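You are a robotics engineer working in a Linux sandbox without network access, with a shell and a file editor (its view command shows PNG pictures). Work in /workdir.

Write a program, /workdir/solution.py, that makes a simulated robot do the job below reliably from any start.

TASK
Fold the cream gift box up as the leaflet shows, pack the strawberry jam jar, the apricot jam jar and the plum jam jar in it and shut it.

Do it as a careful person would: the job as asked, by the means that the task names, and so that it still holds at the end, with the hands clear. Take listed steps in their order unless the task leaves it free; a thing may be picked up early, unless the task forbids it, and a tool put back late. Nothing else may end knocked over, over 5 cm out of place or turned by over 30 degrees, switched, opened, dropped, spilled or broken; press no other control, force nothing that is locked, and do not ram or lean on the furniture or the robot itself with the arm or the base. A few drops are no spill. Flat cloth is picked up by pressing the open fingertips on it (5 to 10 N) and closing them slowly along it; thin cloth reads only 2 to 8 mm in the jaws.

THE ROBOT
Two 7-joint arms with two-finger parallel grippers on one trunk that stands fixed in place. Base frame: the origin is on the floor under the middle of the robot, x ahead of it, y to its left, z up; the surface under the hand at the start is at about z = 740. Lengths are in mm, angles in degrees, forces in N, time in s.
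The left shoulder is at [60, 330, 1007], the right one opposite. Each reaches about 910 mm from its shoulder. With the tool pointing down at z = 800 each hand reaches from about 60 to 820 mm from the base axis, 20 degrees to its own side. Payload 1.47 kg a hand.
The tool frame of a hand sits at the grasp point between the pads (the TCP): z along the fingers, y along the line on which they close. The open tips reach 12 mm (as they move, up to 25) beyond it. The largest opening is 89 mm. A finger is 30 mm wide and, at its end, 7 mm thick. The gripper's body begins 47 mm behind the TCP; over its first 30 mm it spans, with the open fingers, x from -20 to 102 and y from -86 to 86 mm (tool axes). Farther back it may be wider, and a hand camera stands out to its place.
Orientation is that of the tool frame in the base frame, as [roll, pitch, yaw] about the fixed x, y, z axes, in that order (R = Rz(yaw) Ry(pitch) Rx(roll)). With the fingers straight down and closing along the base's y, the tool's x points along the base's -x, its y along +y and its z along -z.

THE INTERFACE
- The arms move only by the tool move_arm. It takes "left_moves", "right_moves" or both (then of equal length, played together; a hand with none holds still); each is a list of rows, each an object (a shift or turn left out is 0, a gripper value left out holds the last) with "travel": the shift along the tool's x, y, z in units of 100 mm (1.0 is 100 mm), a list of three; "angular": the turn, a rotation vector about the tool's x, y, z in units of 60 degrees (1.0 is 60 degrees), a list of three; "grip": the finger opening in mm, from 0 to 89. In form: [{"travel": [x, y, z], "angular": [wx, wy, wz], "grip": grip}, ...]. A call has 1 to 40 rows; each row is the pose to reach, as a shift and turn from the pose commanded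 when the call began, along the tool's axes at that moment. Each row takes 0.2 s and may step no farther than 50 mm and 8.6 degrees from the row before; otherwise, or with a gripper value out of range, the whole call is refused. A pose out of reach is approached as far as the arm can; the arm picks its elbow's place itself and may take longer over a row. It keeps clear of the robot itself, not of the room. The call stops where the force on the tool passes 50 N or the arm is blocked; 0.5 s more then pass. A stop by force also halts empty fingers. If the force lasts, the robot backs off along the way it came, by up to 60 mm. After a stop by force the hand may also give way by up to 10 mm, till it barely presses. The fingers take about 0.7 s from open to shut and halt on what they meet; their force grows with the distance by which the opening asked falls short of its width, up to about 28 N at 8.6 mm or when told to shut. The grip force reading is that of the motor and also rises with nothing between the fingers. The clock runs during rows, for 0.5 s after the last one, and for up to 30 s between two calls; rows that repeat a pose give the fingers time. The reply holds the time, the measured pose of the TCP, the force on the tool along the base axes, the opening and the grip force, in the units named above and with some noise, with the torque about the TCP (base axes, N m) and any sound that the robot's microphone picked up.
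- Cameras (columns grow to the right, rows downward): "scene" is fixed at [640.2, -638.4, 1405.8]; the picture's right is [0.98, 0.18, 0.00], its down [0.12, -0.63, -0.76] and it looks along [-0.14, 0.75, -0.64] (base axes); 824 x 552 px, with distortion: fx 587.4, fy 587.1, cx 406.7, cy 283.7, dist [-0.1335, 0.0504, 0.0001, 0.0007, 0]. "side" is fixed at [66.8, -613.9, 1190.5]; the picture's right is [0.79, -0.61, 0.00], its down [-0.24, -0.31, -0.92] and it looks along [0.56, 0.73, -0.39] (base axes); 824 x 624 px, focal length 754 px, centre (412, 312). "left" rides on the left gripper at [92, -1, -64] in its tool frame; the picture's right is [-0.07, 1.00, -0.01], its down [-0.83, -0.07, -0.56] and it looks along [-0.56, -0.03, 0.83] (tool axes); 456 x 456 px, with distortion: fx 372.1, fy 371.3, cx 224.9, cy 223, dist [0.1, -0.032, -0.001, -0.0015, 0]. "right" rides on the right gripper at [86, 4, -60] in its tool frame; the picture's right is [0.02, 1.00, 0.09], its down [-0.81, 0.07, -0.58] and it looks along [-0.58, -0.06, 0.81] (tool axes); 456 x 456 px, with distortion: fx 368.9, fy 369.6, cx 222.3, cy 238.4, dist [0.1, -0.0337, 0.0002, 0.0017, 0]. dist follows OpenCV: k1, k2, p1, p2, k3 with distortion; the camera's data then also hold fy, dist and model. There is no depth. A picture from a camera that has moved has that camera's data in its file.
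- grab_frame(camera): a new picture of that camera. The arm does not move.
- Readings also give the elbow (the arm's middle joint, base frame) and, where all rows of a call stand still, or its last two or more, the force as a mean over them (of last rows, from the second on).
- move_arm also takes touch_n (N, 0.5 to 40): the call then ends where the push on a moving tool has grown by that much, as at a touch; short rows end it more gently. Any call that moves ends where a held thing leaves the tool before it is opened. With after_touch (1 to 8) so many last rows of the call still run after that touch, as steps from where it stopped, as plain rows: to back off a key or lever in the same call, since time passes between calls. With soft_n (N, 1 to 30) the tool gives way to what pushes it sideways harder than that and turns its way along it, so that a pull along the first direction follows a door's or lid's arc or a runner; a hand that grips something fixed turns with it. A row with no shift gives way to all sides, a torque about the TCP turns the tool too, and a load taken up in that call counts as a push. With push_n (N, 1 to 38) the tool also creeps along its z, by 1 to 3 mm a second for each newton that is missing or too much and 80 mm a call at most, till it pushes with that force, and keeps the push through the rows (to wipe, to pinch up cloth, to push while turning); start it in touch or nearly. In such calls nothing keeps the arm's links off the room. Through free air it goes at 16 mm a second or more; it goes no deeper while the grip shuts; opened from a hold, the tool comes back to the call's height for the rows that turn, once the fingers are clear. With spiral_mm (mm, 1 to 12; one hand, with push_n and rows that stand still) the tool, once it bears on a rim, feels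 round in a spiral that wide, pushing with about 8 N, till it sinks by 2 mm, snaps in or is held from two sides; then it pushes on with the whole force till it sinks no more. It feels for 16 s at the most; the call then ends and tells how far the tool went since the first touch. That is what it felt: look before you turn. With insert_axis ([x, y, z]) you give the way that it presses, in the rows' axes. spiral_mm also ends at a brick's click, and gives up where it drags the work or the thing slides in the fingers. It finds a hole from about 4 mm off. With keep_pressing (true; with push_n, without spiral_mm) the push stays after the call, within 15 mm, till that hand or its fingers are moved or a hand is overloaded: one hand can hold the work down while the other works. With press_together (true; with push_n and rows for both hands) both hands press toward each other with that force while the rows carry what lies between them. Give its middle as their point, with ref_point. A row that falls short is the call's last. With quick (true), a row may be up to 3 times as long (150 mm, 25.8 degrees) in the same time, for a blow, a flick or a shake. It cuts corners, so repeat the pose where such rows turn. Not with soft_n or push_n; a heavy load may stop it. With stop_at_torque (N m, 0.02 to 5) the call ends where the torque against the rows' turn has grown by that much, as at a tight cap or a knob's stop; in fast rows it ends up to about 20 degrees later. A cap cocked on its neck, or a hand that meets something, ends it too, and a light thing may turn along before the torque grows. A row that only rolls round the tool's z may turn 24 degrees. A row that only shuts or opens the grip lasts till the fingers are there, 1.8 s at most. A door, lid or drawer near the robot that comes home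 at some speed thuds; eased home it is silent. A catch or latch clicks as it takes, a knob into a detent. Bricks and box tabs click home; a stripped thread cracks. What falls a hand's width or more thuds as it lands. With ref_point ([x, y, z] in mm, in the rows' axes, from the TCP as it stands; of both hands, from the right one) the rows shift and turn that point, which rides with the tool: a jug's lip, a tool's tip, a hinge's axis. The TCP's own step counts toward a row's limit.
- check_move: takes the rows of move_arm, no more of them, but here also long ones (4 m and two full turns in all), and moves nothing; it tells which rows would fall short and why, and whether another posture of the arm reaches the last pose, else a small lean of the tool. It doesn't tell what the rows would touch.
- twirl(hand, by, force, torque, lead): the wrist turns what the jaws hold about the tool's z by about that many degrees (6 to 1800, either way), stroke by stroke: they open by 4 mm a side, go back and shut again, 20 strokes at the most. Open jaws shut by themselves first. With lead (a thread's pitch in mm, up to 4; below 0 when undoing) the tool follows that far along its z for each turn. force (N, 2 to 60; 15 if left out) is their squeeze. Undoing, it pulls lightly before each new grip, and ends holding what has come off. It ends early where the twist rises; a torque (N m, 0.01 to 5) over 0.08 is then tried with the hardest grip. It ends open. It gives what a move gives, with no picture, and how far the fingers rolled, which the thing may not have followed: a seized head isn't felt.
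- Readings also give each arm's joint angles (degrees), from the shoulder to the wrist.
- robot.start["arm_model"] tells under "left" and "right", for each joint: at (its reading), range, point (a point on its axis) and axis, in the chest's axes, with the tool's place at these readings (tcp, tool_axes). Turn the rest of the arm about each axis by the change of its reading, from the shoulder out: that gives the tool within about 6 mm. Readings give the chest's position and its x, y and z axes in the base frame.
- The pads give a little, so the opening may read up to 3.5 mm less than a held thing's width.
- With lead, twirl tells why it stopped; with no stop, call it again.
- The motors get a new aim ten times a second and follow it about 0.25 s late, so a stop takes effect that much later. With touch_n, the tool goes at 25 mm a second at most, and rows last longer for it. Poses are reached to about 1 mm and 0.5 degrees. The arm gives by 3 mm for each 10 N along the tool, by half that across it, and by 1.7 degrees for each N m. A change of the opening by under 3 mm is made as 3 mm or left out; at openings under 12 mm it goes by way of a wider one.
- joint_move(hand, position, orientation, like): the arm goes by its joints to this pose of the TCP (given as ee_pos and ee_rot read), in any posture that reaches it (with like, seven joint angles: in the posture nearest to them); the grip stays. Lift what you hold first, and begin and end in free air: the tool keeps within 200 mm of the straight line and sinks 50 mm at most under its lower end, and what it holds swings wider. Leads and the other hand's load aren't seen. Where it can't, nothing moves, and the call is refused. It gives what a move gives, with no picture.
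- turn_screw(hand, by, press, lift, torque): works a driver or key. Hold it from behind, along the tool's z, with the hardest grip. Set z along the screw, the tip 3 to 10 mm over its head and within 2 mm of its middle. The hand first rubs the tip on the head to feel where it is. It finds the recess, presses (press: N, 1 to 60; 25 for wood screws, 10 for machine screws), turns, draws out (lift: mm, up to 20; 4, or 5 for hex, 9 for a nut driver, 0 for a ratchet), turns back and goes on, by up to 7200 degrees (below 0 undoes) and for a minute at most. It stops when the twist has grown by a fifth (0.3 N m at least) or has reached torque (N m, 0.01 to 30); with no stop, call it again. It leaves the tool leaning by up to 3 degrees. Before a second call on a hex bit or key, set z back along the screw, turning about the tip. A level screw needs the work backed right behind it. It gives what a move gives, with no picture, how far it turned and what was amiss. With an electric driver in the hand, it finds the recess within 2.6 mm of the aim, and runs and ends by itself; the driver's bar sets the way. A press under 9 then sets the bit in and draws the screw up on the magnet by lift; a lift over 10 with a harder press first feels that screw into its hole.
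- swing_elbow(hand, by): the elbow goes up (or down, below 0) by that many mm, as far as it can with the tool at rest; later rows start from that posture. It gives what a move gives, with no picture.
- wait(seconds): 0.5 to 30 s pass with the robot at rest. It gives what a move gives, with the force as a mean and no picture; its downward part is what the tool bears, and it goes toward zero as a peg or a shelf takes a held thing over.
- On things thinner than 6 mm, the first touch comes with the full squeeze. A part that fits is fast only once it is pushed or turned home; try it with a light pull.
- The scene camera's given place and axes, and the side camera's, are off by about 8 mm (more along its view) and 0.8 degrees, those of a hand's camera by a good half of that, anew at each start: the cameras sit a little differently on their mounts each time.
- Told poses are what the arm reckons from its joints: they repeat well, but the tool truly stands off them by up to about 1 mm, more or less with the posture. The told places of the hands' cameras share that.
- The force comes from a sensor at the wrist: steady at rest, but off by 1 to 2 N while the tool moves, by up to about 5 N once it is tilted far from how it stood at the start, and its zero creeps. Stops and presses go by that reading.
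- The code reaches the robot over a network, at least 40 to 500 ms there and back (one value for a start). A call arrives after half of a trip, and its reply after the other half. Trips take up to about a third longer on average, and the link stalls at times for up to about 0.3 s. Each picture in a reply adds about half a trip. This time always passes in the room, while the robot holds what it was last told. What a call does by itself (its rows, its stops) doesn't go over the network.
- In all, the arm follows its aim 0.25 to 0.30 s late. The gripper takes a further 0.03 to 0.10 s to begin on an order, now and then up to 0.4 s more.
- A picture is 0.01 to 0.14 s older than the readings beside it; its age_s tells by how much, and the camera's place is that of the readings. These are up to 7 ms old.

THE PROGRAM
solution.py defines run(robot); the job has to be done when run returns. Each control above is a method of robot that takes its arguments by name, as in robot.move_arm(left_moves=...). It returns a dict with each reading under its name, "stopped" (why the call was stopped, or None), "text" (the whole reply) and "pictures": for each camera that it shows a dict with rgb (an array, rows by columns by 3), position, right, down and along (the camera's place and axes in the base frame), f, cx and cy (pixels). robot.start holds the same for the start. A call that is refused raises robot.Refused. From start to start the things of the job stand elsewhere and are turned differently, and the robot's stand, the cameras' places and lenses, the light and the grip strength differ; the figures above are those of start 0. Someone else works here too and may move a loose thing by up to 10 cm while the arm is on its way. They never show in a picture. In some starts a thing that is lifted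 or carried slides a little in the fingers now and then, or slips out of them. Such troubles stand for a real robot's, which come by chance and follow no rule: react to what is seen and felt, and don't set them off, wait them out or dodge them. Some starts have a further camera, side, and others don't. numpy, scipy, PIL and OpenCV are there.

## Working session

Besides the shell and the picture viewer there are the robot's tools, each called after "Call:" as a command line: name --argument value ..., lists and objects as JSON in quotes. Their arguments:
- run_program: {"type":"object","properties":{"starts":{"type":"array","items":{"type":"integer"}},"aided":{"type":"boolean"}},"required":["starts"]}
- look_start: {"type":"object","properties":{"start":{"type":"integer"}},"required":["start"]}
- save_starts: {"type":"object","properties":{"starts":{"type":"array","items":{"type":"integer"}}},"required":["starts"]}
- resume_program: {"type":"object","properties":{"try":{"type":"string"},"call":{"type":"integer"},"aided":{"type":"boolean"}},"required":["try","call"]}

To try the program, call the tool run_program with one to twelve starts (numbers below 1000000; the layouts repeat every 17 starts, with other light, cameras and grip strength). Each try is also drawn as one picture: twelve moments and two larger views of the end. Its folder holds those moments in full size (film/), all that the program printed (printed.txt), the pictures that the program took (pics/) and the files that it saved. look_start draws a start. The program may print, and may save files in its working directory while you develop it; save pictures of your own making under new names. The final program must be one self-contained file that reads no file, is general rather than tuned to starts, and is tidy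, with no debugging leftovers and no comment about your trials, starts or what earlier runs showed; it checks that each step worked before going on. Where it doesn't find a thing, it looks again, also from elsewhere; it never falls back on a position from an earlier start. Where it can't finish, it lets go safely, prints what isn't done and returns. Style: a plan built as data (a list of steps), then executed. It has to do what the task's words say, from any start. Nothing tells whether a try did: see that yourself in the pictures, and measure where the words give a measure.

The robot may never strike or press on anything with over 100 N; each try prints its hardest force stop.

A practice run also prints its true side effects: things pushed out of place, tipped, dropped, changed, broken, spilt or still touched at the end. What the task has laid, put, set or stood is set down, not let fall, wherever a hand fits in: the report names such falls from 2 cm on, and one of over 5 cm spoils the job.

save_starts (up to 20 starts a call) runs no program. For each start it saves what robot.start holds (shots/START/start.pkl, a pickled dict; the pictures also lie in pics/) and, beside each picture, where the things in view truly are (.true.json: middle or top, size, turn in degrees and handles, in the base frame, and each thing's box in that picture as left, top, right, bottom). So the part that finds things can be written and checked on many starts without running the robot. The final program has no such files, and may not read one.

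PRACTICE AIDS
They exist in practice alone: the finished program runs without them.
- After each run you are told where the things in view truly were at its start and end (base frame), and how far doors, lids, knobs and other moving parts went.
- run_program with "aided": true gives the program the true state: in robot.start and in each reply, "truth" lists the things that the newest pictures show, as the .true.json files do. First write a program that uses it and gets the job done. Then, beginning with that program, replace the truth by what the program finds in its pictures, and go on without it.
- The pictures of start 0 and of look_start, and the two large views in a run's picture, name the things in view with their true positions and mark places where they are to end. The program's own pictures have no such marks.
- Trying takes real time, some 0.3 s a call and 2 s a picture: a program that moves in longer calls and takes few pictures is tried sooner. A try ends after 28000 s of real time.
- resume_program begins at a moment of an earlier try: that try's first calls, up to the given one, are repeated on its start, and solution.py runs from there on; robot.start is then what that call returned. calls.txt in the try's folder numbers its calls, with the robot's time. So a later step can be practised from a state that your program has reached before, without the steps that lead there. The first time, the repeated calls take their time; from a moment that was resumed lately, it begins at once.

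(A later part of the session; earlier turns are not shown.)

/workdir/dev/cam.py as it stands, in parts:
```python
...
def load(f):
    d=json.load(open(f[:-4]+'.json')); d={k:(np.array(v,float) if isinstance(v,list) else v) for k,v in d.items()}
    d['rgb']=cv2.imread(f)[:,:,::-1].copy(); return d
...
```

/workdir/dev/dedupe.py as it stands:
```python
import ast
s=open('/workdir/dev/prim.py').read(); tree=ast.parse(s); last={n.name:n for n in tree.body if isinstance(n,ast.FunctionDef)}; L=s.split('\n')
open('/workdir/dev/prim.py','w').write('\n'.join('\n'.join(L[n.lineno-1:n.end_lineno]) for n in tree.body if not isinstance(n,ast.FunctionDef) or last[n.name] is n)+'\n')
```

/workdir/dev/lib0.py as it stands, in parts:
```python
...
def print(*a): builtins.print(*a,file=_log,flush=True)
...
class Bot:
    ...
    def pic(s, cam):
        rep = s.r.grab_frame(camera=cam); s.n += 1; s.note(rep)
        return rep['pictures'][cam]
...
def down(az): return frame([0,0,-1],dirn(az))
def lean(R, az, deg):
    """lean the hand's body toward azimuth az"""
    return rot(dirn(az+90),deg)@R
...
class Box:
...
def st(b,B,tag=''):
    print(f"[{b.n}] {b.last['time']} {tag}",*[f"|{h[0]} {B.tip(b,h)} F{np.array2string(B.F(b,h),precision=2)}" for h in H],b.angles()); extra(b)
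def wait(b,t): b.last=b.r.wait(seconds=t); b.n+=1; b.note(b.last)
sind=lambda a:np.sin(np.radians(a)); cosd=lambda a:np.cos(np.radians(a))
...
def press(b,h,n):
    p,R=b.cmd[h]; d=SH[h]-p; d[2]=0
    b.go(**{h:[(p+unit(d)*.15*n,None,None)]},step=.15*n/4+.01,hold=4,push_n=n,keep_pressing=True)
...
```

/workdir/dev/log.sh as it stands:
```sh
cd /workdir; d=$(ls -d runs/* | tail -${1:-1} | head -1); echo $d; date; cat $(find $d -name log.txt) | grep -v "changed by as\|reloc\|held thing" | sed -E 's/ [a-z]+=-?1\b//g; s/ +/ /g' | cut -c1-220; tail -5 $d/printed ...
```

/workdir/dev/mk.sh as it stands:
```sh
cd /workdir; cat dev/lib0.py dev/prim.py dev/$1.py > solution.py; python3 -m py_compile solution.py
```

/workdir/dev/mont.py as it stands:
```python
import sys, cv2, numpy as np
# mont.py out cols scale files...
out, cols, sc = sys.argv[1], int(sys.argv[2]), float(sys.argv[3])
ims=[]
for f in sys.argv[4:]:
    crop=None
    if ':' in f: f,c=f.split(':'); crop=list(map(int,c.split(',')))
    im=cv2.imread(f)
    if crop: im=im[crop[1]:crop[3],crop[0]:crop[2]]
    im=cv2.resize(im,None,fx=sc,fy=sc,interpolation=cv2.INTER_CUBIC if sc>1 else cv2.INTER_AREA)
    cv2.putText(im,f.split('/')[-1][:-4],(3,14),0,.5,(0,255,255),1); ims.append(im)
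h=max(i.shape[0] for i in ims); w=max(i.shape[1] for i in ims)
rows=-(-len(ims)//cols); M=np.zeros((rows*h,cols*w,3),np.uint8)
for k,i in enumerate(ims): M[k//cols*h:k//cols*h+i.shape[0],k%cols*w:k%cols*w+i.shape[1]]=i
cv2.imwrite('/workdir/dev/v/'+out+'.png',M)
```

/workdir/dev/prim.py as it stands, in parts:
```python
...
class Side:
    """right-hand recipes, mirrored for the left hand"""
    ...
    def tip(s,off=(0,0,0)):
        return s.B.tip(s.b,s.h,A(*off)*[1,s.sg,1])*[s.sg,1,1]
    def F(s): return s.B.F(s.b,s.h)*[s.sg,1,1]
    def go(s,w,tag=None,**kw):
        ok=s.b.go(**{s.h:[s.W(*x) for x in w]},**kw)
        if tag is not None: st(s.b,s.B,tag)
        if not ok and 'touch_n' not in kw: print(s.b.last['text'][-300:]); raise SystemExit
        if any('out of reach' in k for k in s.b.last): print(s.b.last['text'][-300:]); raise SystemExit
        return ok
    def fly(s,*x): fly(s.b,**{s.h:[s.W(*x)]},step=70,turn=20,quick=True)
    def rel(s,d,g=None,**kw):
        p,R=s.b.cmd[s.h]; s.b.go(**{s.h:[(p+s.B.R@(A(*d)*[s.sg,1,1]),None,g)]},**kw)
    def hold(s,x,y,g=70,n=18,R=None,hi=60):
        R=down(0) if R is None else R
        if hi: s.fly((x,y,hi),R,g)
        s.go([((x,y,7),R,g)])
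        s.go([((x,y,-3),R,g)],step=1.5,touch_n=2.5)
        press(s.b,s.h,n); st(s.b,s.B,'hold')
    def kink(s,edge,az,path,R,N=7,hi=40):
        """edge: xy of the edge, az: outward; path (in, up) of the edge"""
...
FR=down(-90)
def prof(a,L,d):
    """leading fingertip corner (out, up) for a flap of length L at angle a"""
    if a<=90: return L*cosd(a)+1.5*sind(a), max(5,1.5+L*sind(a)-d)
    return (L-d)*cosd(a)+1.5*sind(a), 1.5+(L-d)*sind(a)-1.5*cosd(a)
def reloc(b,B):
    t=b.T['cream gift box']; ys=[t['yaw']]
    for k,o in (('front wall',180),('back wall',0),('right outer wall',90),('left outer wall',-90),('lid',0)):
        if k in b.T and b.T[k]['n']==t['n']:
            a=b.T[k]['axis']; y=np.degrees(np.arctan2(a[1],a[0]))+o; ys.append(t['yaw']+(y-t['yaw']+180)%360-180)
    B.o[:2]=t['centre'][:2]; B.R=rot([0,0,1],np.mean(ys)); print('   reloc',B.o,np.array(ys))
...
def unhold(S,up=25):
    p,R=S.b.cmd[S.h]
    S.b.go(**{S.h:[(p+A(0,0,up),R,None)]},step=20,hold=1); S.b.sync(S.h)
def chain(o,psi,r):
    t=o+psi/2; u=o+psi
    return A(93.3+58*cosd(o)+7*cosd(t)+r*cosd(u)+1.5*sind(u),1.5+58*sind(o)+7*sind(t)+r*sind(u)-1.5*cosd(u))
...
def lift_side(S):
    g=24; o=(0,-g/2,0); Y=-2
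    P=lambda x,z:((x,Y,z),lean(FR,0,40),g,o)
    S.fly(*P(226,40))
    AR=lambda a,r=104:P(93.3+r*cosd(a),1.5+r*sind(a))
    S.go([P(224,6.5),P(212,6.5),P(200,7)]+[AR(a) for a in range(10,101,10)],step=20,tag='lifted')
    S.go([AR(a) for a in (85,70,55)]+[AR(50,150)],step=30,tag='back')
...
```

View /workdir/start0/pics/000_scene.png

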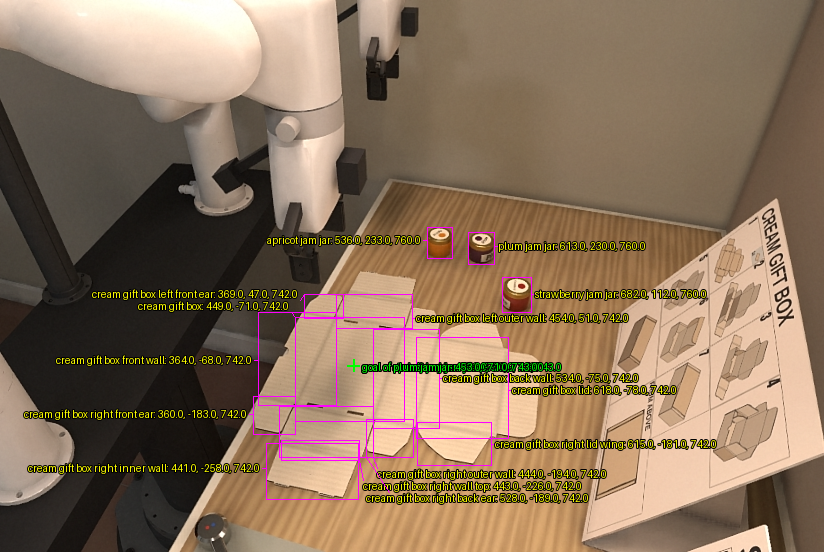

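View /workdir/runs/029_start0/film.png

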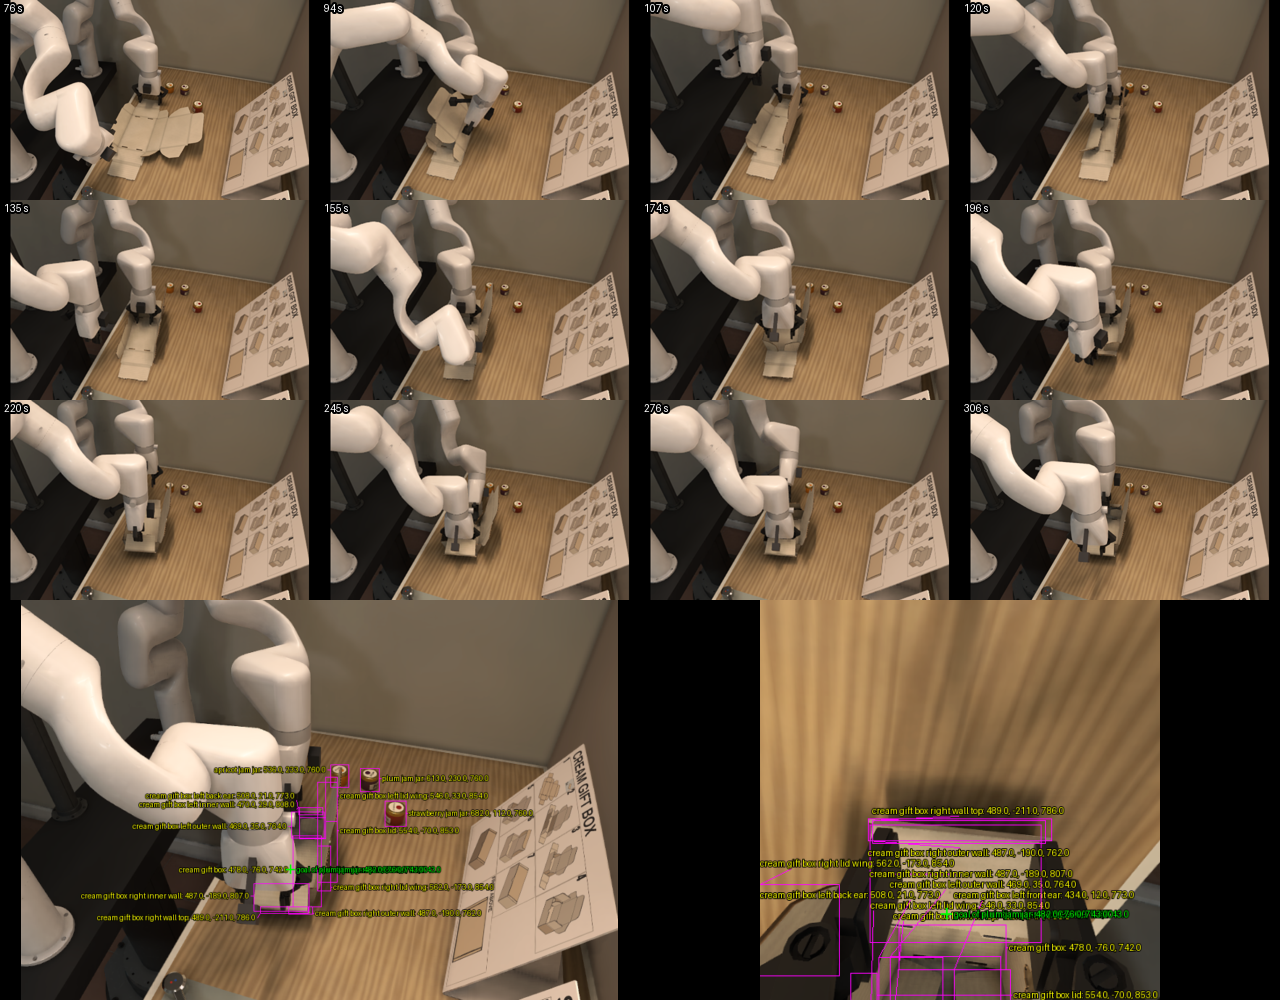

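```bash
cd /workdir; cat runs/029_start0/printed.txt | cut -c1-1500 | head -30; python3 -c "
import json
d=json.load(open('shots/0/pics/000_scene.true.json'))
L=d if isinstance(d,list) else d['things']
for t in L: print(json.dumps(t)[:700])
"
```

```text
{"name": "cream gift box", "centre": [449.0, -71.0, 742.0], "size": [186.0, 113.0, 3.0], "yaw": -92.0, "tilt": 0, "foot_top_z": [740.0, 743.0], "box": [295, 317, 404, 421]}
{"name": "strawberry jam jar", "centre": [682.0, 112.0, 760.0], "size": [46.0, 46.0, 40.0], "yaw": -90.0, "tilt": 0, "foot_top_z": [740.0, 780.0], "box": [502, 277, 531, 312]}
{"name": "cream gift box inside", "top": [453.0, -71.0, 743.0], "size": [142.0, 86.0], "yaw": -92.0}
{"name": "apricot jam jar", "centre": [536.0, 233.0, 760.0], "size": [46.0, 46.0, 40.0], "yaw": -123.0, "tilt": 0, "foot_top_z": [740.0, 780.0], "box": [427, 227, 452, 258]}
{"name": "plum jam jar", "centre": [613.0, 230.0, 760.0], "size": [46.0, 46.0, 40.0], "yaw": 74.0, "tilt": 0, "foot_top_z": [740.0, 780.0], "box": [468, 232, 494, 264]}
{"name": "cream gift box right outer wall", "centre": [444.0, -194.0, 742.0], "moves": "turns", "axis": [-1.0, 0.04, 0.0], "pivot": [445.0, -164.0, 742.0], "now": -0.0, "shut_open": [90.0, 0.0], "box": [279, 406, 373, 457]}
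{"name": "cream gift box right wall top", "centre": [443.0, -226.0, 742.0], "moves": "turns", "axis": [-1.0, 0.04, 0.0], "pivot": [443.0, -222.0, 742.0], "now": 0.0, "shut_open": [90.0, 0.0], "box": [281, 440, 359, 460]}
{"name": "cream gift box right front ear", "centre": [360.0, -183.0, 742.0], "handles": [[363.0, -202.0, 742.0]], "moves": "turns", "axis": [-1.0, 0.04, 0.0], "pivot": [359.0, -158.0, 742.0], "now": -0.0, "shut_open": [90.0, 0.0], "box": [253, 396, 295, 434]}
{"name": "cream gift box right back ear", "centre": [528.0, -189.0, 742.0], "handles": [[524.0, -209.0, 742.0]], "moves": "turns", "axis": [-1.0, 0.04, 0.0], "pivot": [531.0, -164.0, 742.0], "now": 0.0, "shut_open": [90.0, 0.0], "box": [366, 419, 413, 457]}
{"name": "cream gift box front wall", "centre": [364.0, -68.0, 742.0], "moves": "turns", "axis": [0.04, 1.0, 0.0], "pivot": [392.0, -69.0, 742.0], "now": 0.0, "shut_open": [90.0, 0.0], "box": [258, 312, 336, 405]}
{"name": "cream gift box back wall", "centre": [534.0, -75.0, 742.0], "moves": "turns", "axis": [-0.04, -1.0, 0.0], "pivot": [505.0, -73.0, 742.0], "now": -0.0, "shut_open": [90.0, 0.0], "box": [373, 329, 439, 428]}
{"name": "cream gift box right inner wall", "centre": [441.0, -258.0, 742.0], "handles": [[441.0, -278.0, 742.0]], "moves": "turns", "axis": [-1.0, 0.04, 0.0], "pivot": [443.0, -229.0, 742.0], "now": 0.0, "shut_open": [90.0, 0.0], "box": [266, 443, 358, 499]}
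{"name": "cream gift box right lid wing", "centre": [615.0, -181.0, 742.0], "handles": [[626.0, -201.0, 742.0]], "moves": "turns", "axis": [-1.0, 0.04, 0.0], "pivot": [613.0, -160.0, 742.0], "now": 0.0, "shut_open": [90.0, 0.0], "box": [417, 422, 491, 465]}
{"name": "cream gift box lid", "centre": [618.0, -78.0, 742.0], "moves": "turns", "axis": [-0.04, -1.0, 0.0], "pivot": [563.0, -76.0, 742.0], "now": -0.0, "shut_open": [90.0, 0.0], "box": [416, 337, 508, 438]}
{"name": "cream gift box left outer wall", "centre": [454.0, 51.0, 742.0], "moves": "turns", "axis": [1.0, -0.04, 0.0], "pivot": [452.0, 22.0, 742.0], "now": -0.0, "shut_open": [90.0, 0.0], "box": [336, 294, 412, 328]}
{"name": "cream gift box left front ear", "centre": [369.0, 47.0, 742.0], "handles": [[374.0, 66.0, 742.0]], "moves": "turns", "axis": [1.0, -0.04, 0.0], "pivot": [366.0, 22.0, 742.0], "now": -0.0, "shut_open": [90.0, 0.0], "box": [304, 294, 343, 318]}
```

```bash
cd /workdir; cat > dev/e6.py <<'E'
def run(robot):
    b = Bot(robot); B=Box((449,-71.3,740),-92.3); R=Side(b,B,1); L=Side(b,B,-1)
    reloc(b,B); st(b,B,'start'); S=R; Y=-4
    b.pic('right'); b.pic('side')
    I=lambda xi,z,xo:(((xi+xo)/2,Y,z),FR,xo-xi)
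    # slide the inner finger toward the fold and press there
    S.go([I(62,69,112),I(72,68,112),I(84,67,112)],step=3,hold=1,tag='slid')
    for z in (65,63,61,59,57,55,53):
        S.go([I(84,z,112)],step=2,hold=2,tag=z)
        if S.F()[2]>25: break
    b.pic('right'); b.pic('side')
E
dev/mk.sh e6
```

```text
(no output)
```

Call:
resume_program --try "runs/029_start0" --call 80 --aided true

```text
start 0: the program ran to its end; ended at 217 s after 12 calls; force stops 0; side effects: jam box is still touched; jam box right roll is still touched; jam box right inner is still touched; jam box front is still touched; picture: runs/030_start0/film.png
truly, at the start (base frame, mm): cream gift box middle [449.0, -71.0, 742.0], turned -92.0 degrees; strawberry jam jar middle [682.0, 112.0, 760.0], turned -90.0 degrees; cream gift box inside top [453.0, -71.0, 743.0], turned -92.0 degrees; apricot jam jar middle [536.0, 233.0, 760.0], turned -123.0 degrees; plum jam jar middle [613.0, 230.0, 760.0], turned 74.0 degrees; cream gift box right outer wall middle [444.0, -194.0, 742.0], turned to -0.0 degrees (shut 90.0, open 0.0); cream gift box right wall top middle [443.0, -226.0, 742.0], turned to 0.0 degrees (shut 90.0, open 0.0); cream gift box right front ear middle [360.0, -183.0, 742.0], turned to -0.0 degrees (shut 90.0, open 0.0); cream gift box right back ear middle [528.0, -189.0, 742.0], turned to 0.0 degrees (shut 90.0, open 0.0); cream gift box front wall middle [364.0, -68.0, 742.0], turned to 0.0 degrees (shut 90.0, open 0.0); cream gift box back wall middle [534.0, -75.0, 742.0], turned to -0.0 degrees (shut 90.0, open 0.0); cream gift box right inner wall middle [441.0, -258.0, 742.0], turned to 0.0 degrees (shut 90.0, open 0.0); cream gift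 box right lid wing middle [615.0, -181.0, 742.0], turned to 0.0 degrees (shut 90.0, open 0.0); cream gift box lid middle [618.0, -78.0, 742.0], turned to -0.0 degrees (shut 90.0, open 0.0); cream gift box left outer wall middle [454.0, 51.0, 742.0], turned to -0.0 degrees (shut 90.0, open 0.0); cream gift box left front ear middle [369.0, 47.0, 742.0], turned to -0.0 degrees (shut 90.0, open 0.0)
truly, at the end (base frame, mm): cream gift box middle [477.0, -70.0, 742.0], turned -84.0 degrees; strawberry jam jar middle [682.0, 112.0, 760.0], turned -90.0 degrees; cream gift box inside top [481.0, -69.0, 743.0], turned -84.0 degrees; apricot jam jar middle [536.0, 233.0, 760.0], turned -123.0 degrees; plum jam jar middle [613.0, 230.0, 760.0], turned 74.0 degrees; cream gift box right inner wall middle [486.0, -155.0, 804.0], turned to 13.4 degrees (shut 90.0, open 0.0); cream gift box right wall top middle [489.0, -186.0, 795.0], turned to 88.0 degrees (shut 90.0, open 0.0); cream gift box right outer wall middle [488.0, -176.0, 768.0], turned to 63.1 degrees (shut 90.0, open 0.0); cream gift box right front ear middle [449.0, -167.0, 774.0], turned to 81.5 degrees (shut 90.0, open 0.0); cream gift box right back ear middle [525.0, -159.0, 774.0], turned to 81.6 degrees (shut 90.0, open 0.0); cream gift box left outer wall middle [463.0, 52.0, 742.0], turned to 0.0 degrees (shut 90.0, open 0.0); cream gift box left front ear middle [394.0, 35.0, 767.0], turned to -19.8 degrees (shut 90.0, open 0.0); cream gift box front wall middle [414.0, -77.0, 770.0], turned to 77.7 degrees (shut 90.0, open 0.0); cream gift box right lid wing middle [569.0, -164.0, 853.0], turned to 0.5 degrees (shut 90.0, open 0.0); cream gift box left back ear middle [532.0, 51.0, 767.0], turned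 to -15.0 degrees (shut 90.0, open 0.0); cream gift box back wall middle [539.0, -63.0, 770.0], turned to 77.8 degrees (shut 90.0, open 0.0)
truly, parts that move: cream gift box right outer wall turns from 90 (shut) to 0 (open) degrees: -0 at the start, -0 to 90.7 on the way, 63.1 at the end; cream gift box right wall top turns from 90 (shut) to 0 (open) degrees: 0 at the start, 0 to 88 on the way, 88 at the end; cream gift box right front ear turns from 90 (shut) to 0 (open) degrees: -0 at the start, -41 to 170.6 on the way, 81.5 at the end; cream gift box right back ear turns from 90 (shut) to 0 (open) degrees: 0 at the start, -33.4 to 151.5 on the way, 81.6 at the end; cream gift box front wall turns from 90 (shut) to 0 (open) degrees: 0 at the start, 0 to 153.7 on the way, 77.7 at the end; cream gift box back wall turns from 90 (shut) to 0 (open) degrees: -0 at the start, -0 to 150.7 on the way, 77.8 at the end; cream gift box right inner wall turns from 90 (shut) to 0 (open) degrees: 0 at the start, 0 to 22.3 on the way, 13.4 at the end; cream gift box right lid wing turns from 90 (shut) to 0 (open) degrees: 0 at the start, 0 to 1.8 on the way, 0.5 at the end
```

```bash
cd /workdir; dev/log.sh; ls runs/030*/pics
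```

```text
runs/030_start0
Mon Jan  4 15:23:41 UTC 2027
[0] 202.5 start |l [-61.3 -7.9 2.7] F[-3.53 -1.02 19.4 ] |r [82.6 -4.7 70.4] F[0.66 0.53 2.8 ] bw=77 fw=76 lbe=-15 lfe=-20 rbe=97 rfe=99 riw=18 row=91 rwt=62 @476,-70,742/-84/0
[3] 205.9 slid |l [-61.2 -7.8 2.7] F[-3.42 -0.93 19.2 ] |r [98.3 -3.6 66.8] F[-0.57 -0.64 3.8 ] bw=78 fw=76 lbe=-15 lfe=-20 rbe=84 rfe=83 riw=16 row=70 rwt=82 @476,-70,742/-84/0
[4] 207.3 65 |l [-61.2 -7.8 2.7] F[-3.38 -0.88 19.16] |r [98.2 -3.6 66.4] F[-0.11 -1.72 6.35] bw=78 fw=76 lbe=-15 lfe=-20 rbe=84 rfe=83 riw=16 row=70 rwt=82 @476,-70,742/-84/0
[5] 208.8 63 |l [-61.2 -7.9 2.7] F[-3.3 -0.8 19.03] |r [97.6 -3.4 66. ] F[-0.52 -3.24 9.62] bw=78 fw=76 lbe=-15 lfe=-20 rbe=84 rfe=84 riw=16 row=70 rwt=82 @476,-70,742/-84/0
[6] 210.2 61 |l [-61.2 -7.9 2.7] F[-3.2 -0.73 18.96] |r [97. -3.2 65.5] F[-1.3 -4.38 11.79] bw=78 fw=76 lbe=-15 lfe=-20 rbe=84 rfe=83 riw=17 row=69 rwt=82 @476,-70,742/-84/0
[7] 211.7 59 |l [-61.2 -7.9 2.7] F[-3.11 -0.68 18.9 ] |r [95.3 -3.5 64.4] F[-2.5 -5.17 13.36] bw=78 fw=77 lbe=-15 lfe=-20 rbe=83 rfe=83 riw=19 row=69 rwt=81 @477,-70,742/-84/0
[8] 213.1 57 |l [-61.2 -7.9 2.7] F[-3.07 -0.67 18.84] |r [95. -3.4 63.6] F[-3.61 -4.66 14.53] bw=78 fw=77 lbe=-15 lfe=-20 rbe=83 rfe=83 riw=20 row=69 rwt=80 @477,-70,742/-84/0
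[9] 214.6 55 |l [-61.2 -7.9 2.8] F[-2.99 -0.64 18.78] |r [93.7 -2.6 62.3] F[-5.16 -4.92 16.17] bw=78 fw=77 lbe=-15 lfe=-20 rbe=83 rfe=83 riw=22 row=68 rwt=79 @477,-70,742/-84/0
[10] 216.0 53 |l [-61.1 -7.8 2.7] F[-3.19 -0.75 19.07] |r [98.8 -1.3 58.2] F[-1.32 -1.1 12.82] bw=78 fw=78 lbe=-15 lfe=-20 rbe=82 rfe=82 riw=14 row=64 rwt=88 @477,-70,742/-84/0
92 216.7 s grab_frame
109_right.json
109_right.png
110_side.json
110_side.png
120_right.json
120_right.png
121_side.json
121_side.png
```

```bash
cd /workdir; p=runs/030_start0/pics; python3 dev/mont.py a 2 1.4 $p/109_right.png $p/110_side.png:300,168,756,624 $p/120_right.png $p/121_side.png:300,168,756,624
```

```text
(no output)
```

View /workdir/dev/v/a.png

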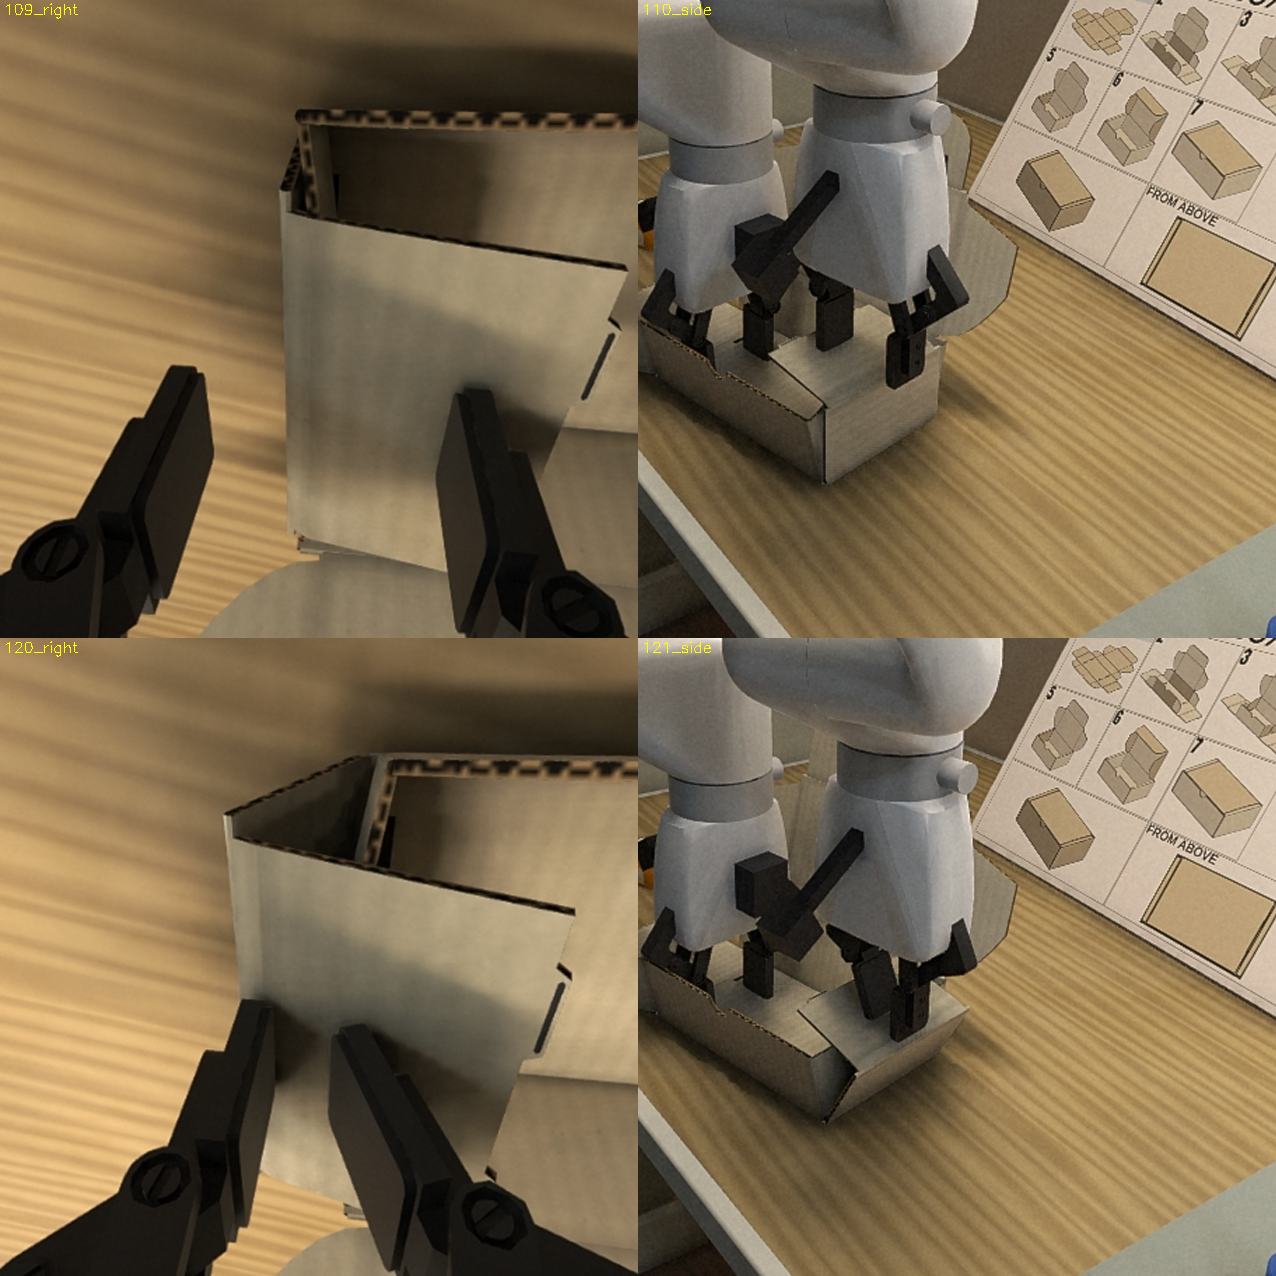

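```bash
cd /workdir; cat >> dev/prim.py <<'E'
def fold_ear(S,y,th=82,s=14):
    R=lean(FR,0,42); R2=lean(R,-90,12) if y>0 else R
    def P(x,v,dt,up=0,R=R):
        t=th+dt; return ((x,y*(56.5+s*cosd(t)-v*sind(t)),max(11,-3+s*sind(t)+v*cosd(t))+up),R,0)
    S.fly(*P(175,-34,0,25))
    S.go([P(160,-34,0),P(134,-32,0),P(132,-10,4),P(124,10,6),P(113,24,3),P(97,33,0,0,R2),P(80,41,-3,0,R2),P(64,36,-5,0,R2),P(59,27,-7,0,R2)],step=14,hold=1,tag='ear top')
    S.go([P(62,36,-5,4,R2),P(66,38,-5,60,R2),P(170,30,0,60)],step=25,tag='ear rel')
def hold_ears(S,X=95):
    R=down(0); P=lambda g,z:((X,-2,z),R,g)
    S.fly(*P(60,90))
    S.go([P(60,64)])
    for g,z in ((57,60),(48,56),(40,53),(32,50),(28,47)):
        S.go([P(g,z)],step=1.5,hold=1,tag=f'ears down {g} {z}')
    press(S.b,S.h,14); st(S.b,S.B,'hold ears')
def roll(S):
    g=56; Y=-4
    P=lambda x,z,g=g:((x,Y,z),down(np.interp(x,[90,200],[-90,-115])),g,(0,g/2+5,0))
    AR=lambda a,r=102:P(93.3+r*cosd(a),1.5+r*sind(a),np.interp(a,[45,85],[16,g]))
    S.fly(*P(205,120,16))
    S.go([P(205,68,16)]+[AR(a) for a in range(42,93,10)]+[P(*chain(87,30,45))],step=20,tag='up')
    S.go([P(*chain(85,a,45)) for a in (45,60,75,90)],step=7,tag='over')
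    I=lambda xi,z,xo:(((xi+xo)/2,Y,z),FR,xo-xi)
    D=lambda a,xo:I(*chain(87,a,40),xo)
    for w,t in (([D(100,104),D(110,102),D(120,99)],120),([D(130,97),D(140,96)],140),([D(150,96),D(160,96)],160),([D(170,95.5),D(175,95)],175)):
        if not S.go(w,step=3,hold=1,tag=f'in {t}',touch_n=15): raise SystemExit
    S.go([((89.8,Y,19),FR,0)],step=2,hold=4,tag='squeeze'); print(S.b.last[S.h+'_grip_width'],S.b.last[S.h+'_grasp_force'])
    S.b.pic(S.h)
    S.go([((89.8,Y,22),FR,40)]*4+[((89.8,Y,90),FR,40)],hold=1,tag='done')
    S.b.pic(S.h)
E
python3 dev/dedupe.py
cat > dev/e6.py <<'E'
def run(robot):
    b = Bot(robot); B=Box((449,-71.3,740),-92.3); R=Side(b,B,1); L=Side(b,B,-1)
    reloc(b,B); st(b,B,'start')
    unhold(L,90); L.rel((120,0,20)); R.rel((0,0,50))
    reloc(b,B); R.hold(60,-3,30,n=20,hi=90)
    reloc(b,B); fold_ear(L,-1); fold_ear(L,1)
    L.rel((40,0,0)); reloc(b,B)
    L.kink((212,0),0,sidepath,down(0)); L.rel((0,0,40))
    reloc(b,B); hold_ears(L)
    unhold(R,90); R.rel((150,0,0)); st(b,B,'R free')
    reloc(b,B); lift_side(R); reloc(b,B); roll(R)
E
dev/mk.sh e6
```

```text
(no output)
```

Call:
resume_program --try "runs/029_start0" --call 69 --aided true

```text
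start 0: the program ran to its end; ended at 266 s after 46 calls; force stops 0; side effects: jam box left front ear is still touched; jam box left dust is still touched; jam box left back ear is still touched; picture: runs/031_start0/film.png
truly, at the start (base frame, mm): cream gift box middle [449.0, -71.0, 742.0], turned -92.0 degrees; strawberry jam jar middle [682.0, 112.0, 760.0], turned -90.0 degrees; cream gift box inside top [453.0, -71.0, 743.0], turned -92.0 degrees; apricot jam jar middle [536.0, 233.0, 760.0], turned -123.0 degrees; plum jam jar middle [613.0, 230.0, 760.0], turned 74.0 degrees; cream gift box right outer wall middle [444.0, -194.0, 742.0], turned to -0.0 degrees (shut 90.0, open 0.0); cream gift box right wall top middle [443.0, -226.0, 742.0], turned to 0.0 degrees (shut 90.0, open 0.0); cream gift box right front ear middle [360.0, -183.0, 742.0], turned to -0.0 degrees (shut 90.0, open 0.0); cream gift box right back ear middle [528.0, -189.0, 742.0], turned to 0.0 degrees (shut 90.0, open 0.0); cream gift box front wall middle [364.0, -68.0, 742.0], turned to 0.0 degrees (shut 90.0, open 0.0); cream gift box back wall middle [534.0, -75.0, 742.0], turned to -0.0 degrees (shut 90.0, open 0.0); cream gift box right inner wall middle [441.0, -258.0, 742.0], turned to 0.0 degrees (shut 90.0, open 0.0); cream gift box right lid wing middle [615.0, -181.0, 742.0], turned to 0.0 degrees (shut 90.0, open 0.0); cream gift box lid middle [618.0, -78.0, 742.0], turned to -0.0 degrees (shut 90.0, open 0.0); cream gift box left outer wall middle [454.0, 51.0, 742.0], turned to -0.0 degrees (shut 90.0, open 0.0); cream gift box left front ear middle [369.0, 47.0, 742.0], turned to -0.0 degrees (shut 90.0, open 0.0)
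truly, at the end (base frame, mm): cream gift box middle [478.0, -75.0, 745.0], turned -82.0 degrees; strawberry jam jar middle [682.0, 112.0, 760.0], turned -90.0 degrees; cream gift box inside top [482.0, -74.0, 746.0], turned -82.0 degrees; apricot jam jar middle [536.0, 233.0, 760.0], turned -123.0 degrees; plum jam jar middle [613.0, 230.0, 760.0], turned 74.0 degrees; cream gift box left front ear middle [434.0, 12.0, 769.0], turned to 86.4 degrees (shut 90.0, open 0.0); cream gift box left back ear middle [496.0, 21.0, 769.0], turned to 87.3 degrees (shut 90.0, open 0.0); cream gift box left outer wall middle [461.0, 46.0, 742.0], turned to 2.1 degrees (shut 90.0, open 0.0); cream gift box right lid wing middle [555.0, -164.0, 862.0], turned to 0.7 degrees (shut 90.0, open 0.0); cream gift box right front ear middle [460.0, -168.0, 776.0], turned to 89.3 degrees (shut 90.0, open 0.0); cream gift box left lid wing middle [526.0, 40.0, 854.0], turned to -1.3 degrees (shut 90.0, open 0.0); cream gift box left wall top middle [456.0, 78.0, 742.0], turned to 9.2 degrees (shut 90.0, open 0.0); cream gift box right back ear middle [523.0, -163.0, 776.0], turned to 78.3 degrees (shut 90.0, open 0.0); cream gift box left inner wall middle [452.0, 109.0, 748.0], turned to 1.6 degrees (shut 90.0, open 0.0); cream gift box right outer wall middle [496.0, -196.0, 749.0], turned to -0.2 degrees (shut 90.0, open 0.0); cream gift box front wall middle [423.0, -82.0, 774.0], turned to 90.2 degrees (shut 90.0, open 0.0)
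truly, parts that move: cream gift box right outer wall turns from 90 (shut) to 0 (open) degrees: -0 at the start, -0.2 to 4.2 on the way, -0.2 at the end; cream gift box right wall top turns from 90 (shut) to 0 (open) degrees: 0 at the start, 0 to 36.7 on the way, 36.7 at the end; cream gift box right front ear turns from 90 (shut) to 0 (open) degrees: -0 at the start, -41 to 170.6 on the way, 89.3 at the end; cream gift box right back ear turns from 90 (shut) to 0 (open) degrees: 0 at the start, -33.4 to 151.5 on the way, 78.3 at the end; cream gift box front wall turns from 90 (shut) to 0 (open) degrees: 0 at the start, 0 to 153.7 on the way, 90.2 at the end; cream gift box back wall turns from 90 (shut) to 0 (open) degrees: -0 at the start, -0 to 150.7 on the way, 91.1 at the end; cream gift box right inner wall turns from 90 (shut) to 0 (open) degrees: 0 at the start, -0.7 to 14.9 on the way, -0.7 at the end; cream gift box right lid wing turns from 90 (shut) to 0 (open) degrees: 0 at the start, 0 to 1.8 on the way, 0.7 at the end
```

```bash
cd /workdir; dev/log.sh; ls runs/031*/pics
```

```text
runs/031_start0
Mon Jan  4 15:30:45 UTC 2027
[0] 171.6 start |l [-61.5 -7.8 2.7] F[-3.92 -0.88 19.5 ] |r [239.7 -0.1 51.8] F[ 0.07 -0.31 0.4 ] bw=78 fw=76 lbe=-15 lfe=-20 l=2 rwt=13 @476,-70,742/-84/0
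[7] 183.6 hold |l [-181.9 -11. 101.6] F[ 0.08 -0.01 0.04] |r [59.4 -2. 1.9] F[ 1.35 -3.51 18.55] bw=78 fw=76 rbe=78 rfe=70 rwt=13 @477,-69,742/-84/0
[9] 190.3 ear top |l [-58.2 -34.4 18. ] F[2.02 0.99 2. ] |r [62.5 -0.6 1.5] F[ 6.69 -1.34 19.3 ] bw=78 fw=75 lbe=-15 lfe=157 rbe=78 rfe=70 rwt=13 @479,-75,742/-81/0
[10] 193.0 ear rel |l [-169.6 -29.4 74.6] F[ 2.01 -0.02 1.6 ] |r [62.5 -0.6 1.5] F[ 6.67 -1.54 19.1 ] bw=78 fw=74 lfe=81 rbe=78 rfe=70 rwt=13 @479,-75,742/-81/0
[12] 199.2 ear top |l [-58.4 33.7 17.7] F[ 2.07 -0.43 2.4 ] |r [62.4 -0.6 1.5] F[ 6.08 -1.47 19.2 ] bw=75 fw=74 lbe=160 lfe=81 rbe=78 rfe=70 rwt=13 @479,-75,742/-81/0
[13] 201.9 ear rel |l [-170.3 27.9 75.2] F[2.02 0.08 1.3 ] |r [62.3 -0.6 1.5] F[ 6.13 -1.88 19.5 ] bw=73 fw=74 lbe=83 rbe=78 rfe=70 rwt=13 @479,-75,742/-81/0
[18] 210.0 pre |l [-229. -0.7 0.3] F[-7.19 -2.04 3.9 ] |r [55.9 -4.3 1.5] F[ 5.94 -1.52 18.8 ] bw=73 fw=74 rbe=78 rfe=70 rwt=13 @479,-75,742/-81/0
[19] 213.0 kinked |l [-203.9 0.4 52. ] F[0.02 0.1 0.4 ] |r [55.9 -4.3 1.5] F[ 5.81 -1.7 18.8 ] bw=73 fw=74 lbe=83 lfe=81 liw=2 lwt=9 rbe=78 rfe=70 rwt=13 @479,-75,742/-81/0
[20] 214.7 free |l [-240.4 0.9 52. ] F[0.21 0.07 0.2 ] |r [55.9 -4.3 1.5] F[ 5.74 -1.48 19.1 ] bw=73 fw=74 liw=2 lwt=9 l=2 rbe=78 rfe=70 rwt=13 @479,-75,742/-81/0
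[24] 220.0 ears down 57 60 |l [-95.3 -1.4 60.8] F[ 0.08 -0.11 0.2 ] |r [55.8 -4.1 1.5] F[ 5.26 -2.02 20.4 ] bw=73 fw=74 lbe=83 lfe=81 lwt=9 rbe=78 rfe=70 rwt=13 @479,-75,742/-81/0
[25] 221.5 ears down 48 56 |l [-95.4 -1.3 57.6] F[-0.05 1.02 2.7 ] |r [55.8 -4.1 1.5] F[ 5.16 -2. 19.8 ] bw=73 fw=74 lbe=83 lfe=81 lwt=9 rbe=78 rfe=70 rwt=13 @479,-75,742/-81/0
[26] 222.9 ears down 40 53 |l [-95.1 -1.8 55.5] F[-1. 0.05 4.4 ] |r [55.8 -4.1 1.4] F[ 5.26 -2.02 19.8 ] bw=75 fw=78 lbe=83 lfe=81 lwt=9 rbe=78 rfe=70 rwt=13 @479,-75,742/-81/0
[27] 224.4 ears down 32 50 |l [-94.8 -1.8 52.6] F[-0.71 0.01 4.4 ] |r [55.8 -4.1 1.4] F[ 5.17 -1.9 20. ] bw=79 fw=84 lbe=83 lfe=82 lwt=9 rbe=78 rfe=70 rwt=13 @479,-75,742/-81/0
[28] 225.8 ears down 28 47 |l [-94.5 -1.9 49.8] F[ 0.2 -0.03 4.5 ] |r [55.7 -4.1 1.4] F[ 5.37 -1.93 19.9 ] bw=83 fw=88 lbe=84 lfe=82 lwt=9 rbe=78 rfe=70 rwt=13 @479,-75,742/-81/0
[29] 228.3 hold ears |l [-94.3 -0.9 44.3] F[ 0.14 0.25 11.98] |r [55.7 -4.1 1.8] F[ 5.27 -1.83 20.39] bw=87 fw=90 lbe=84 lfe=83 lwt=9 rbe=78 rfe=70 rwt=13 @479,-75,742/-81/0
[32] 232.9 R free |l [-94.5 -1. 40.8] F[-2. -1.82 13.7 ] |r [202.8 -6.9 91.8] F[-0.19 -0.58 0.2 ] bw=89 fw=92 lbe=84 lfe=83 liw=2 lwt=9 rwt=13 @478,-75,742/-82/0
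[34] 238.9 lifted |l [-94.1 -0.8 38.8] F[ 0.21 -0.64 12.5 ] |r [ 65.8 -2.2 112. ] F[ 0.28 -0.14 0.1 ] fw=89 lbe=88 lfe=88 liw=2 low=4 lwt=9 l=-7 rbe=78 rfe=71 @478,-75,748/-82/4
[35] 240.8 back |l [-94.1 -0.5 37.6] F[-0.04 -0.3 12.9 ] |r [180.3 -2.5 124. ] F[ 0.38 -0.15 0.2 ] bw=91 fw=90 lbe=88 lfe=87 liw=2 low=4 lwt=9 l=-9 @478,-75,748/-82/4
[37] 248.9 up |l [-93.6 -0.6 37.7] F[ 0.23 -1.24 13.9 ] |r [108.4 -4.2 107.1] F[ 0.17 -0.23 0.5 ] bw=91 fw=90 lbe=88 lfe=87 liw=2 low=3 lwt=9 rbe=78 rfe=71 @478,-75,747/-82/3
[38] 251.4 over |l [-93.6 -0.6 37.7] F[ 0.26 -1.05 13.4 ] |r [82.2 -4.6 70. ] F[-0.13 -0.18 0.2 ] lbe=88 lfe=87 liw=2 low=3 lwt=9 rbe=78 rfe=71 rwt=37 @478,-75,747/-82/3
[39] 255.0 in 120 |l [-93.3 -0.3 37.8] F[ 0.48 -0.88 13.2 ] |r [76.9 -4.3 46.5] F[ 0.38 -0.15 0.3 ] fw=90 lbe=88 lfe=87 low=3 lwt=9 rbe=80 rfe=80 rwt=37 @478,-75,746/-82/3
[40] 257.1 in 140 |l [-93.3 -0.3 37.8] F[ 0.5 -0.78 13.3 ] |r [78.8 -4.4 33.4] F[0. 0. 0.2] fw=90 lbe=88 lfe=87 low=3 lwt=9 rbe=83 rfe=84 rwt=37 @478,-75,746/-82/3
[41] 258.9 in 160 |l [-93.3 -0.3 37.8] F[ 0.38 -0.86 13.3 ] |r [84.4 -4.5 25.1] F[ 0.28 -0.14 0.2 ] fw=90 lbe=88 lfe=87 low=3 lwt=9 rbe=84 rfe=86 rwt=37 @478,-75,746/-82/3
[42] 260.6 in 175 |l [-93.3 -0.3 37.8] F[ 0.48 -0.88 13.3 ] |r [88.6 -4.3 20.5] F[ 0.2 -0.03 0.3 ] fw=90 lbe=88 lfe=87 low=3 lwt=9 rbe=85 rfe=88 rwt=37 @478,-75,746/-82/3
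[43] 262.8 squeeze |l [-92.7 -0.3 37.7] F[ 1.34 -0.64 13.43] |r [90.1 -4.1 18.2] F[-1.77 0.18 0.29] lbe=88 lfe=87 low=2 lwt=9 rbe=89 rfe=89 rwt=37 @478,-75,745/-82/2
3.1 25.2
[45] 265.5 done |l [-93.2 -0.2 37.7] F[ 0.24 -1.15 14.8 ] |r [90.3 -4.5 90.7] F[-0.01 -0.1 0.2 ] fw=90 lbe=87 lfe=86 liw=2 low=2 lwt=9 rbe=78 rfe=89 @478,-75,745/-82/2
115 265.8 s grab_frame
146_right.json
146_right.png
148_right.json
148_right.png
```

```bash
cd /workdir; p=runs/031_start0/film; ls $p; python3 dev/mont.py a 2 1.0 $(ls $p/* | tail -6 | head -6)
```

```text
00_76s.png
01_94s.png
02_107s.png
03_113s.png
04_127s.png
05_145s.png
06_163s.png
07_184s.png
08_205s.png
09_217s.png
10_246s.png
11_266s.png
```

View /workdir/dev/v/a.png

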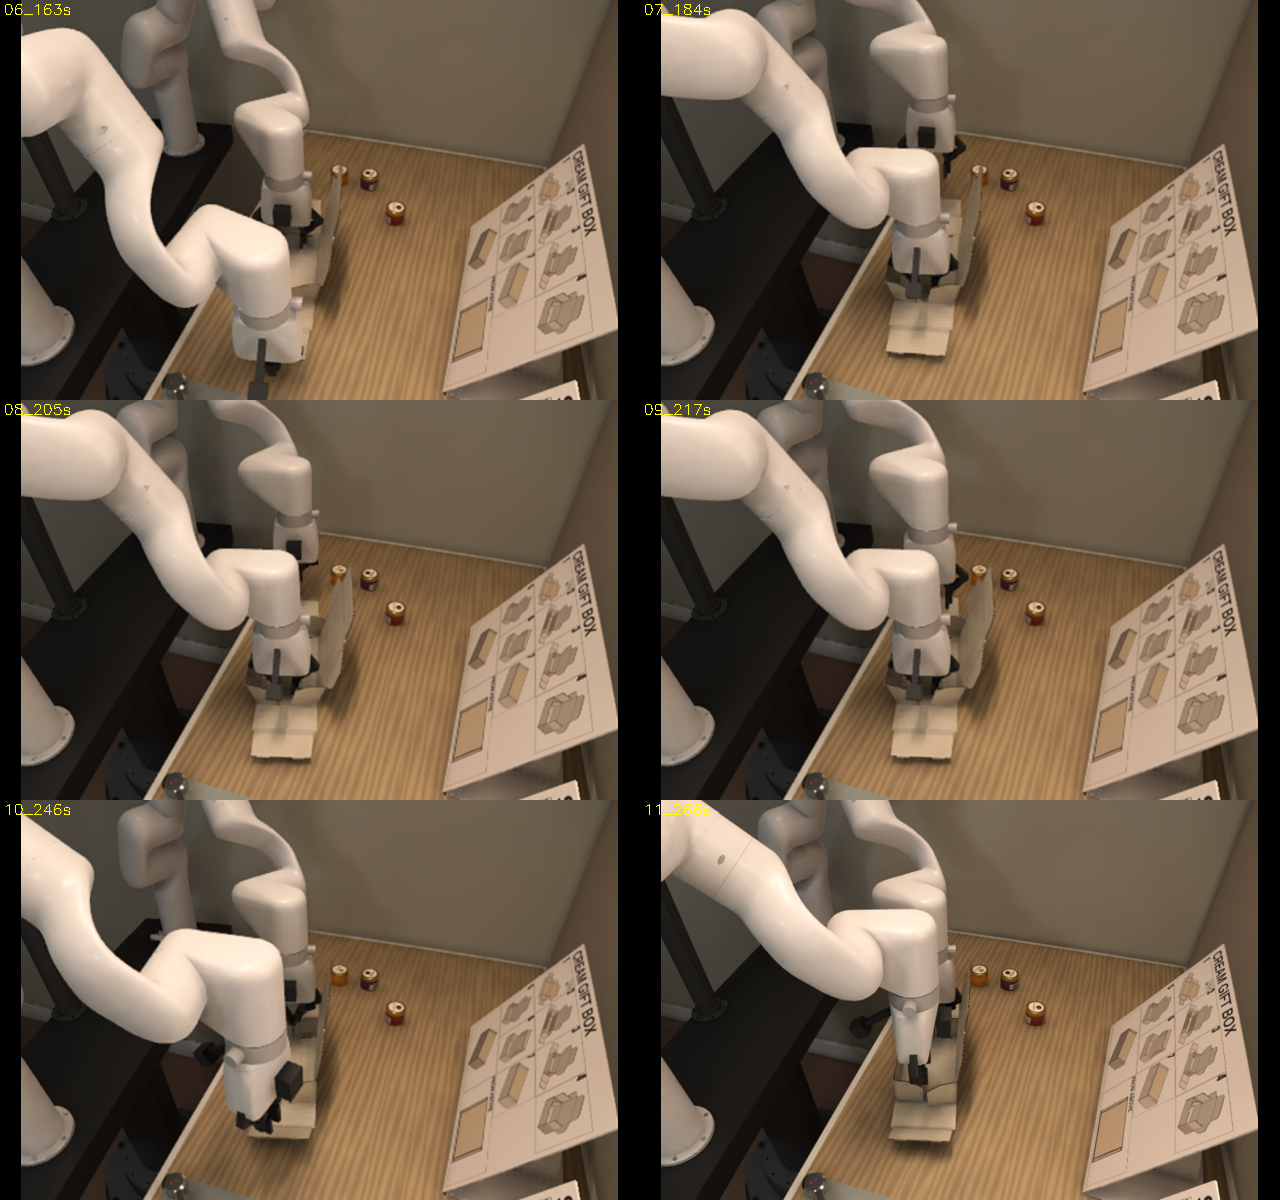

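```bash
cd /workdir; cat >> dev/prim.py <<'E'
def pull_lid(S):
    o=(16,0,0); g=0
    P=lambda a:((0,56.5+prof(a,218,25)[0],prof(a,218,25)[1]),lean(FR,-90,np.interp(a,[30,70,90,110],[15,0,0,-15])),50,o)
    Q=lambda a,r=53,g=0:((0,56.5+r*cosd(a)+1.5*sind(a),1.5+r*sind(a)-1.5*cosd(a)),lean(FR,90,np.interp(a,[122,137,160],[25,18,10])),g,o)
    S.fly((0,255,165),lean(FR,-90,20),50,o)
    S.go([((0,268,85),lean(FR,-90,15),50,o)]+[P(a) for a in range(30,111,10)],step=40,tag=110)
    S.go([Q(118,130,30),Q(120,80),Q(122),Q(130),Q(140)],step=20,tag=140)
    for a in range(148,190,5):
        S.go([Q(a)],step=3,hold=2,tag=a)
        if np.linalg.norm(S.F())>40 or S.tip(o)[2]<13: break
    S.go([Q(150),Q(135),Q(125,55),Q(115,130),P(100),P(85),((0,72,235),FR,50,o)],hold=2,tag='rel')
def push_front(S,x=-30):
    o=(-16,0,0)
    d=lambda a:np.interp(a,[40,90,130],[9,7,8]); P=lambda a:((x,-56.5-prof(a,58,d(a))[0],prof(a,58,d(a))[1]),lean(FR,-90,np.interp(a,[90,130],[0,20])),0,o)
    S.fly((x,-120,90),FR,0,o)
    S.go([((x,-112,30),FR,0,o)]+[P(a) for a in range(40,91,10)],step=15,tag=90)
    S.go([P(a) for a in range(100,141,10)],step=15,tag=140)
    for a in range(148,190,5):
        S.go([P(a)],step=3,hold=2,tag=a)
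        if np.linalg.norm(S.F())>40 or S.tip(o)[2]<13: break
    S.go([P(a) for a in range(150,74,-15)]+[((x,-80,75),FR,0,o)],hold=2,tag='rel')
E
python3 dev/dedupe.py
cat > dev/e6.py <<'E'
def run(robot):
    b = Bot(robot); B=Box((449,-71.3,740),-92.3); R=Side(b,B,1); L=Side(b,B,-1)
    R.rel((20,0,130)); reloc(b,B)
    pull_lid(R)
    R.fly((0,-60,235),FR,0); reloc(b,B)
    push_front(R)
    R.fly((150,-120,100),FR,0)
    for i in range(2): wait(b,10); st(b,B,'wait')
E
dev/mk.sh e6
```

```text
(no output)
```

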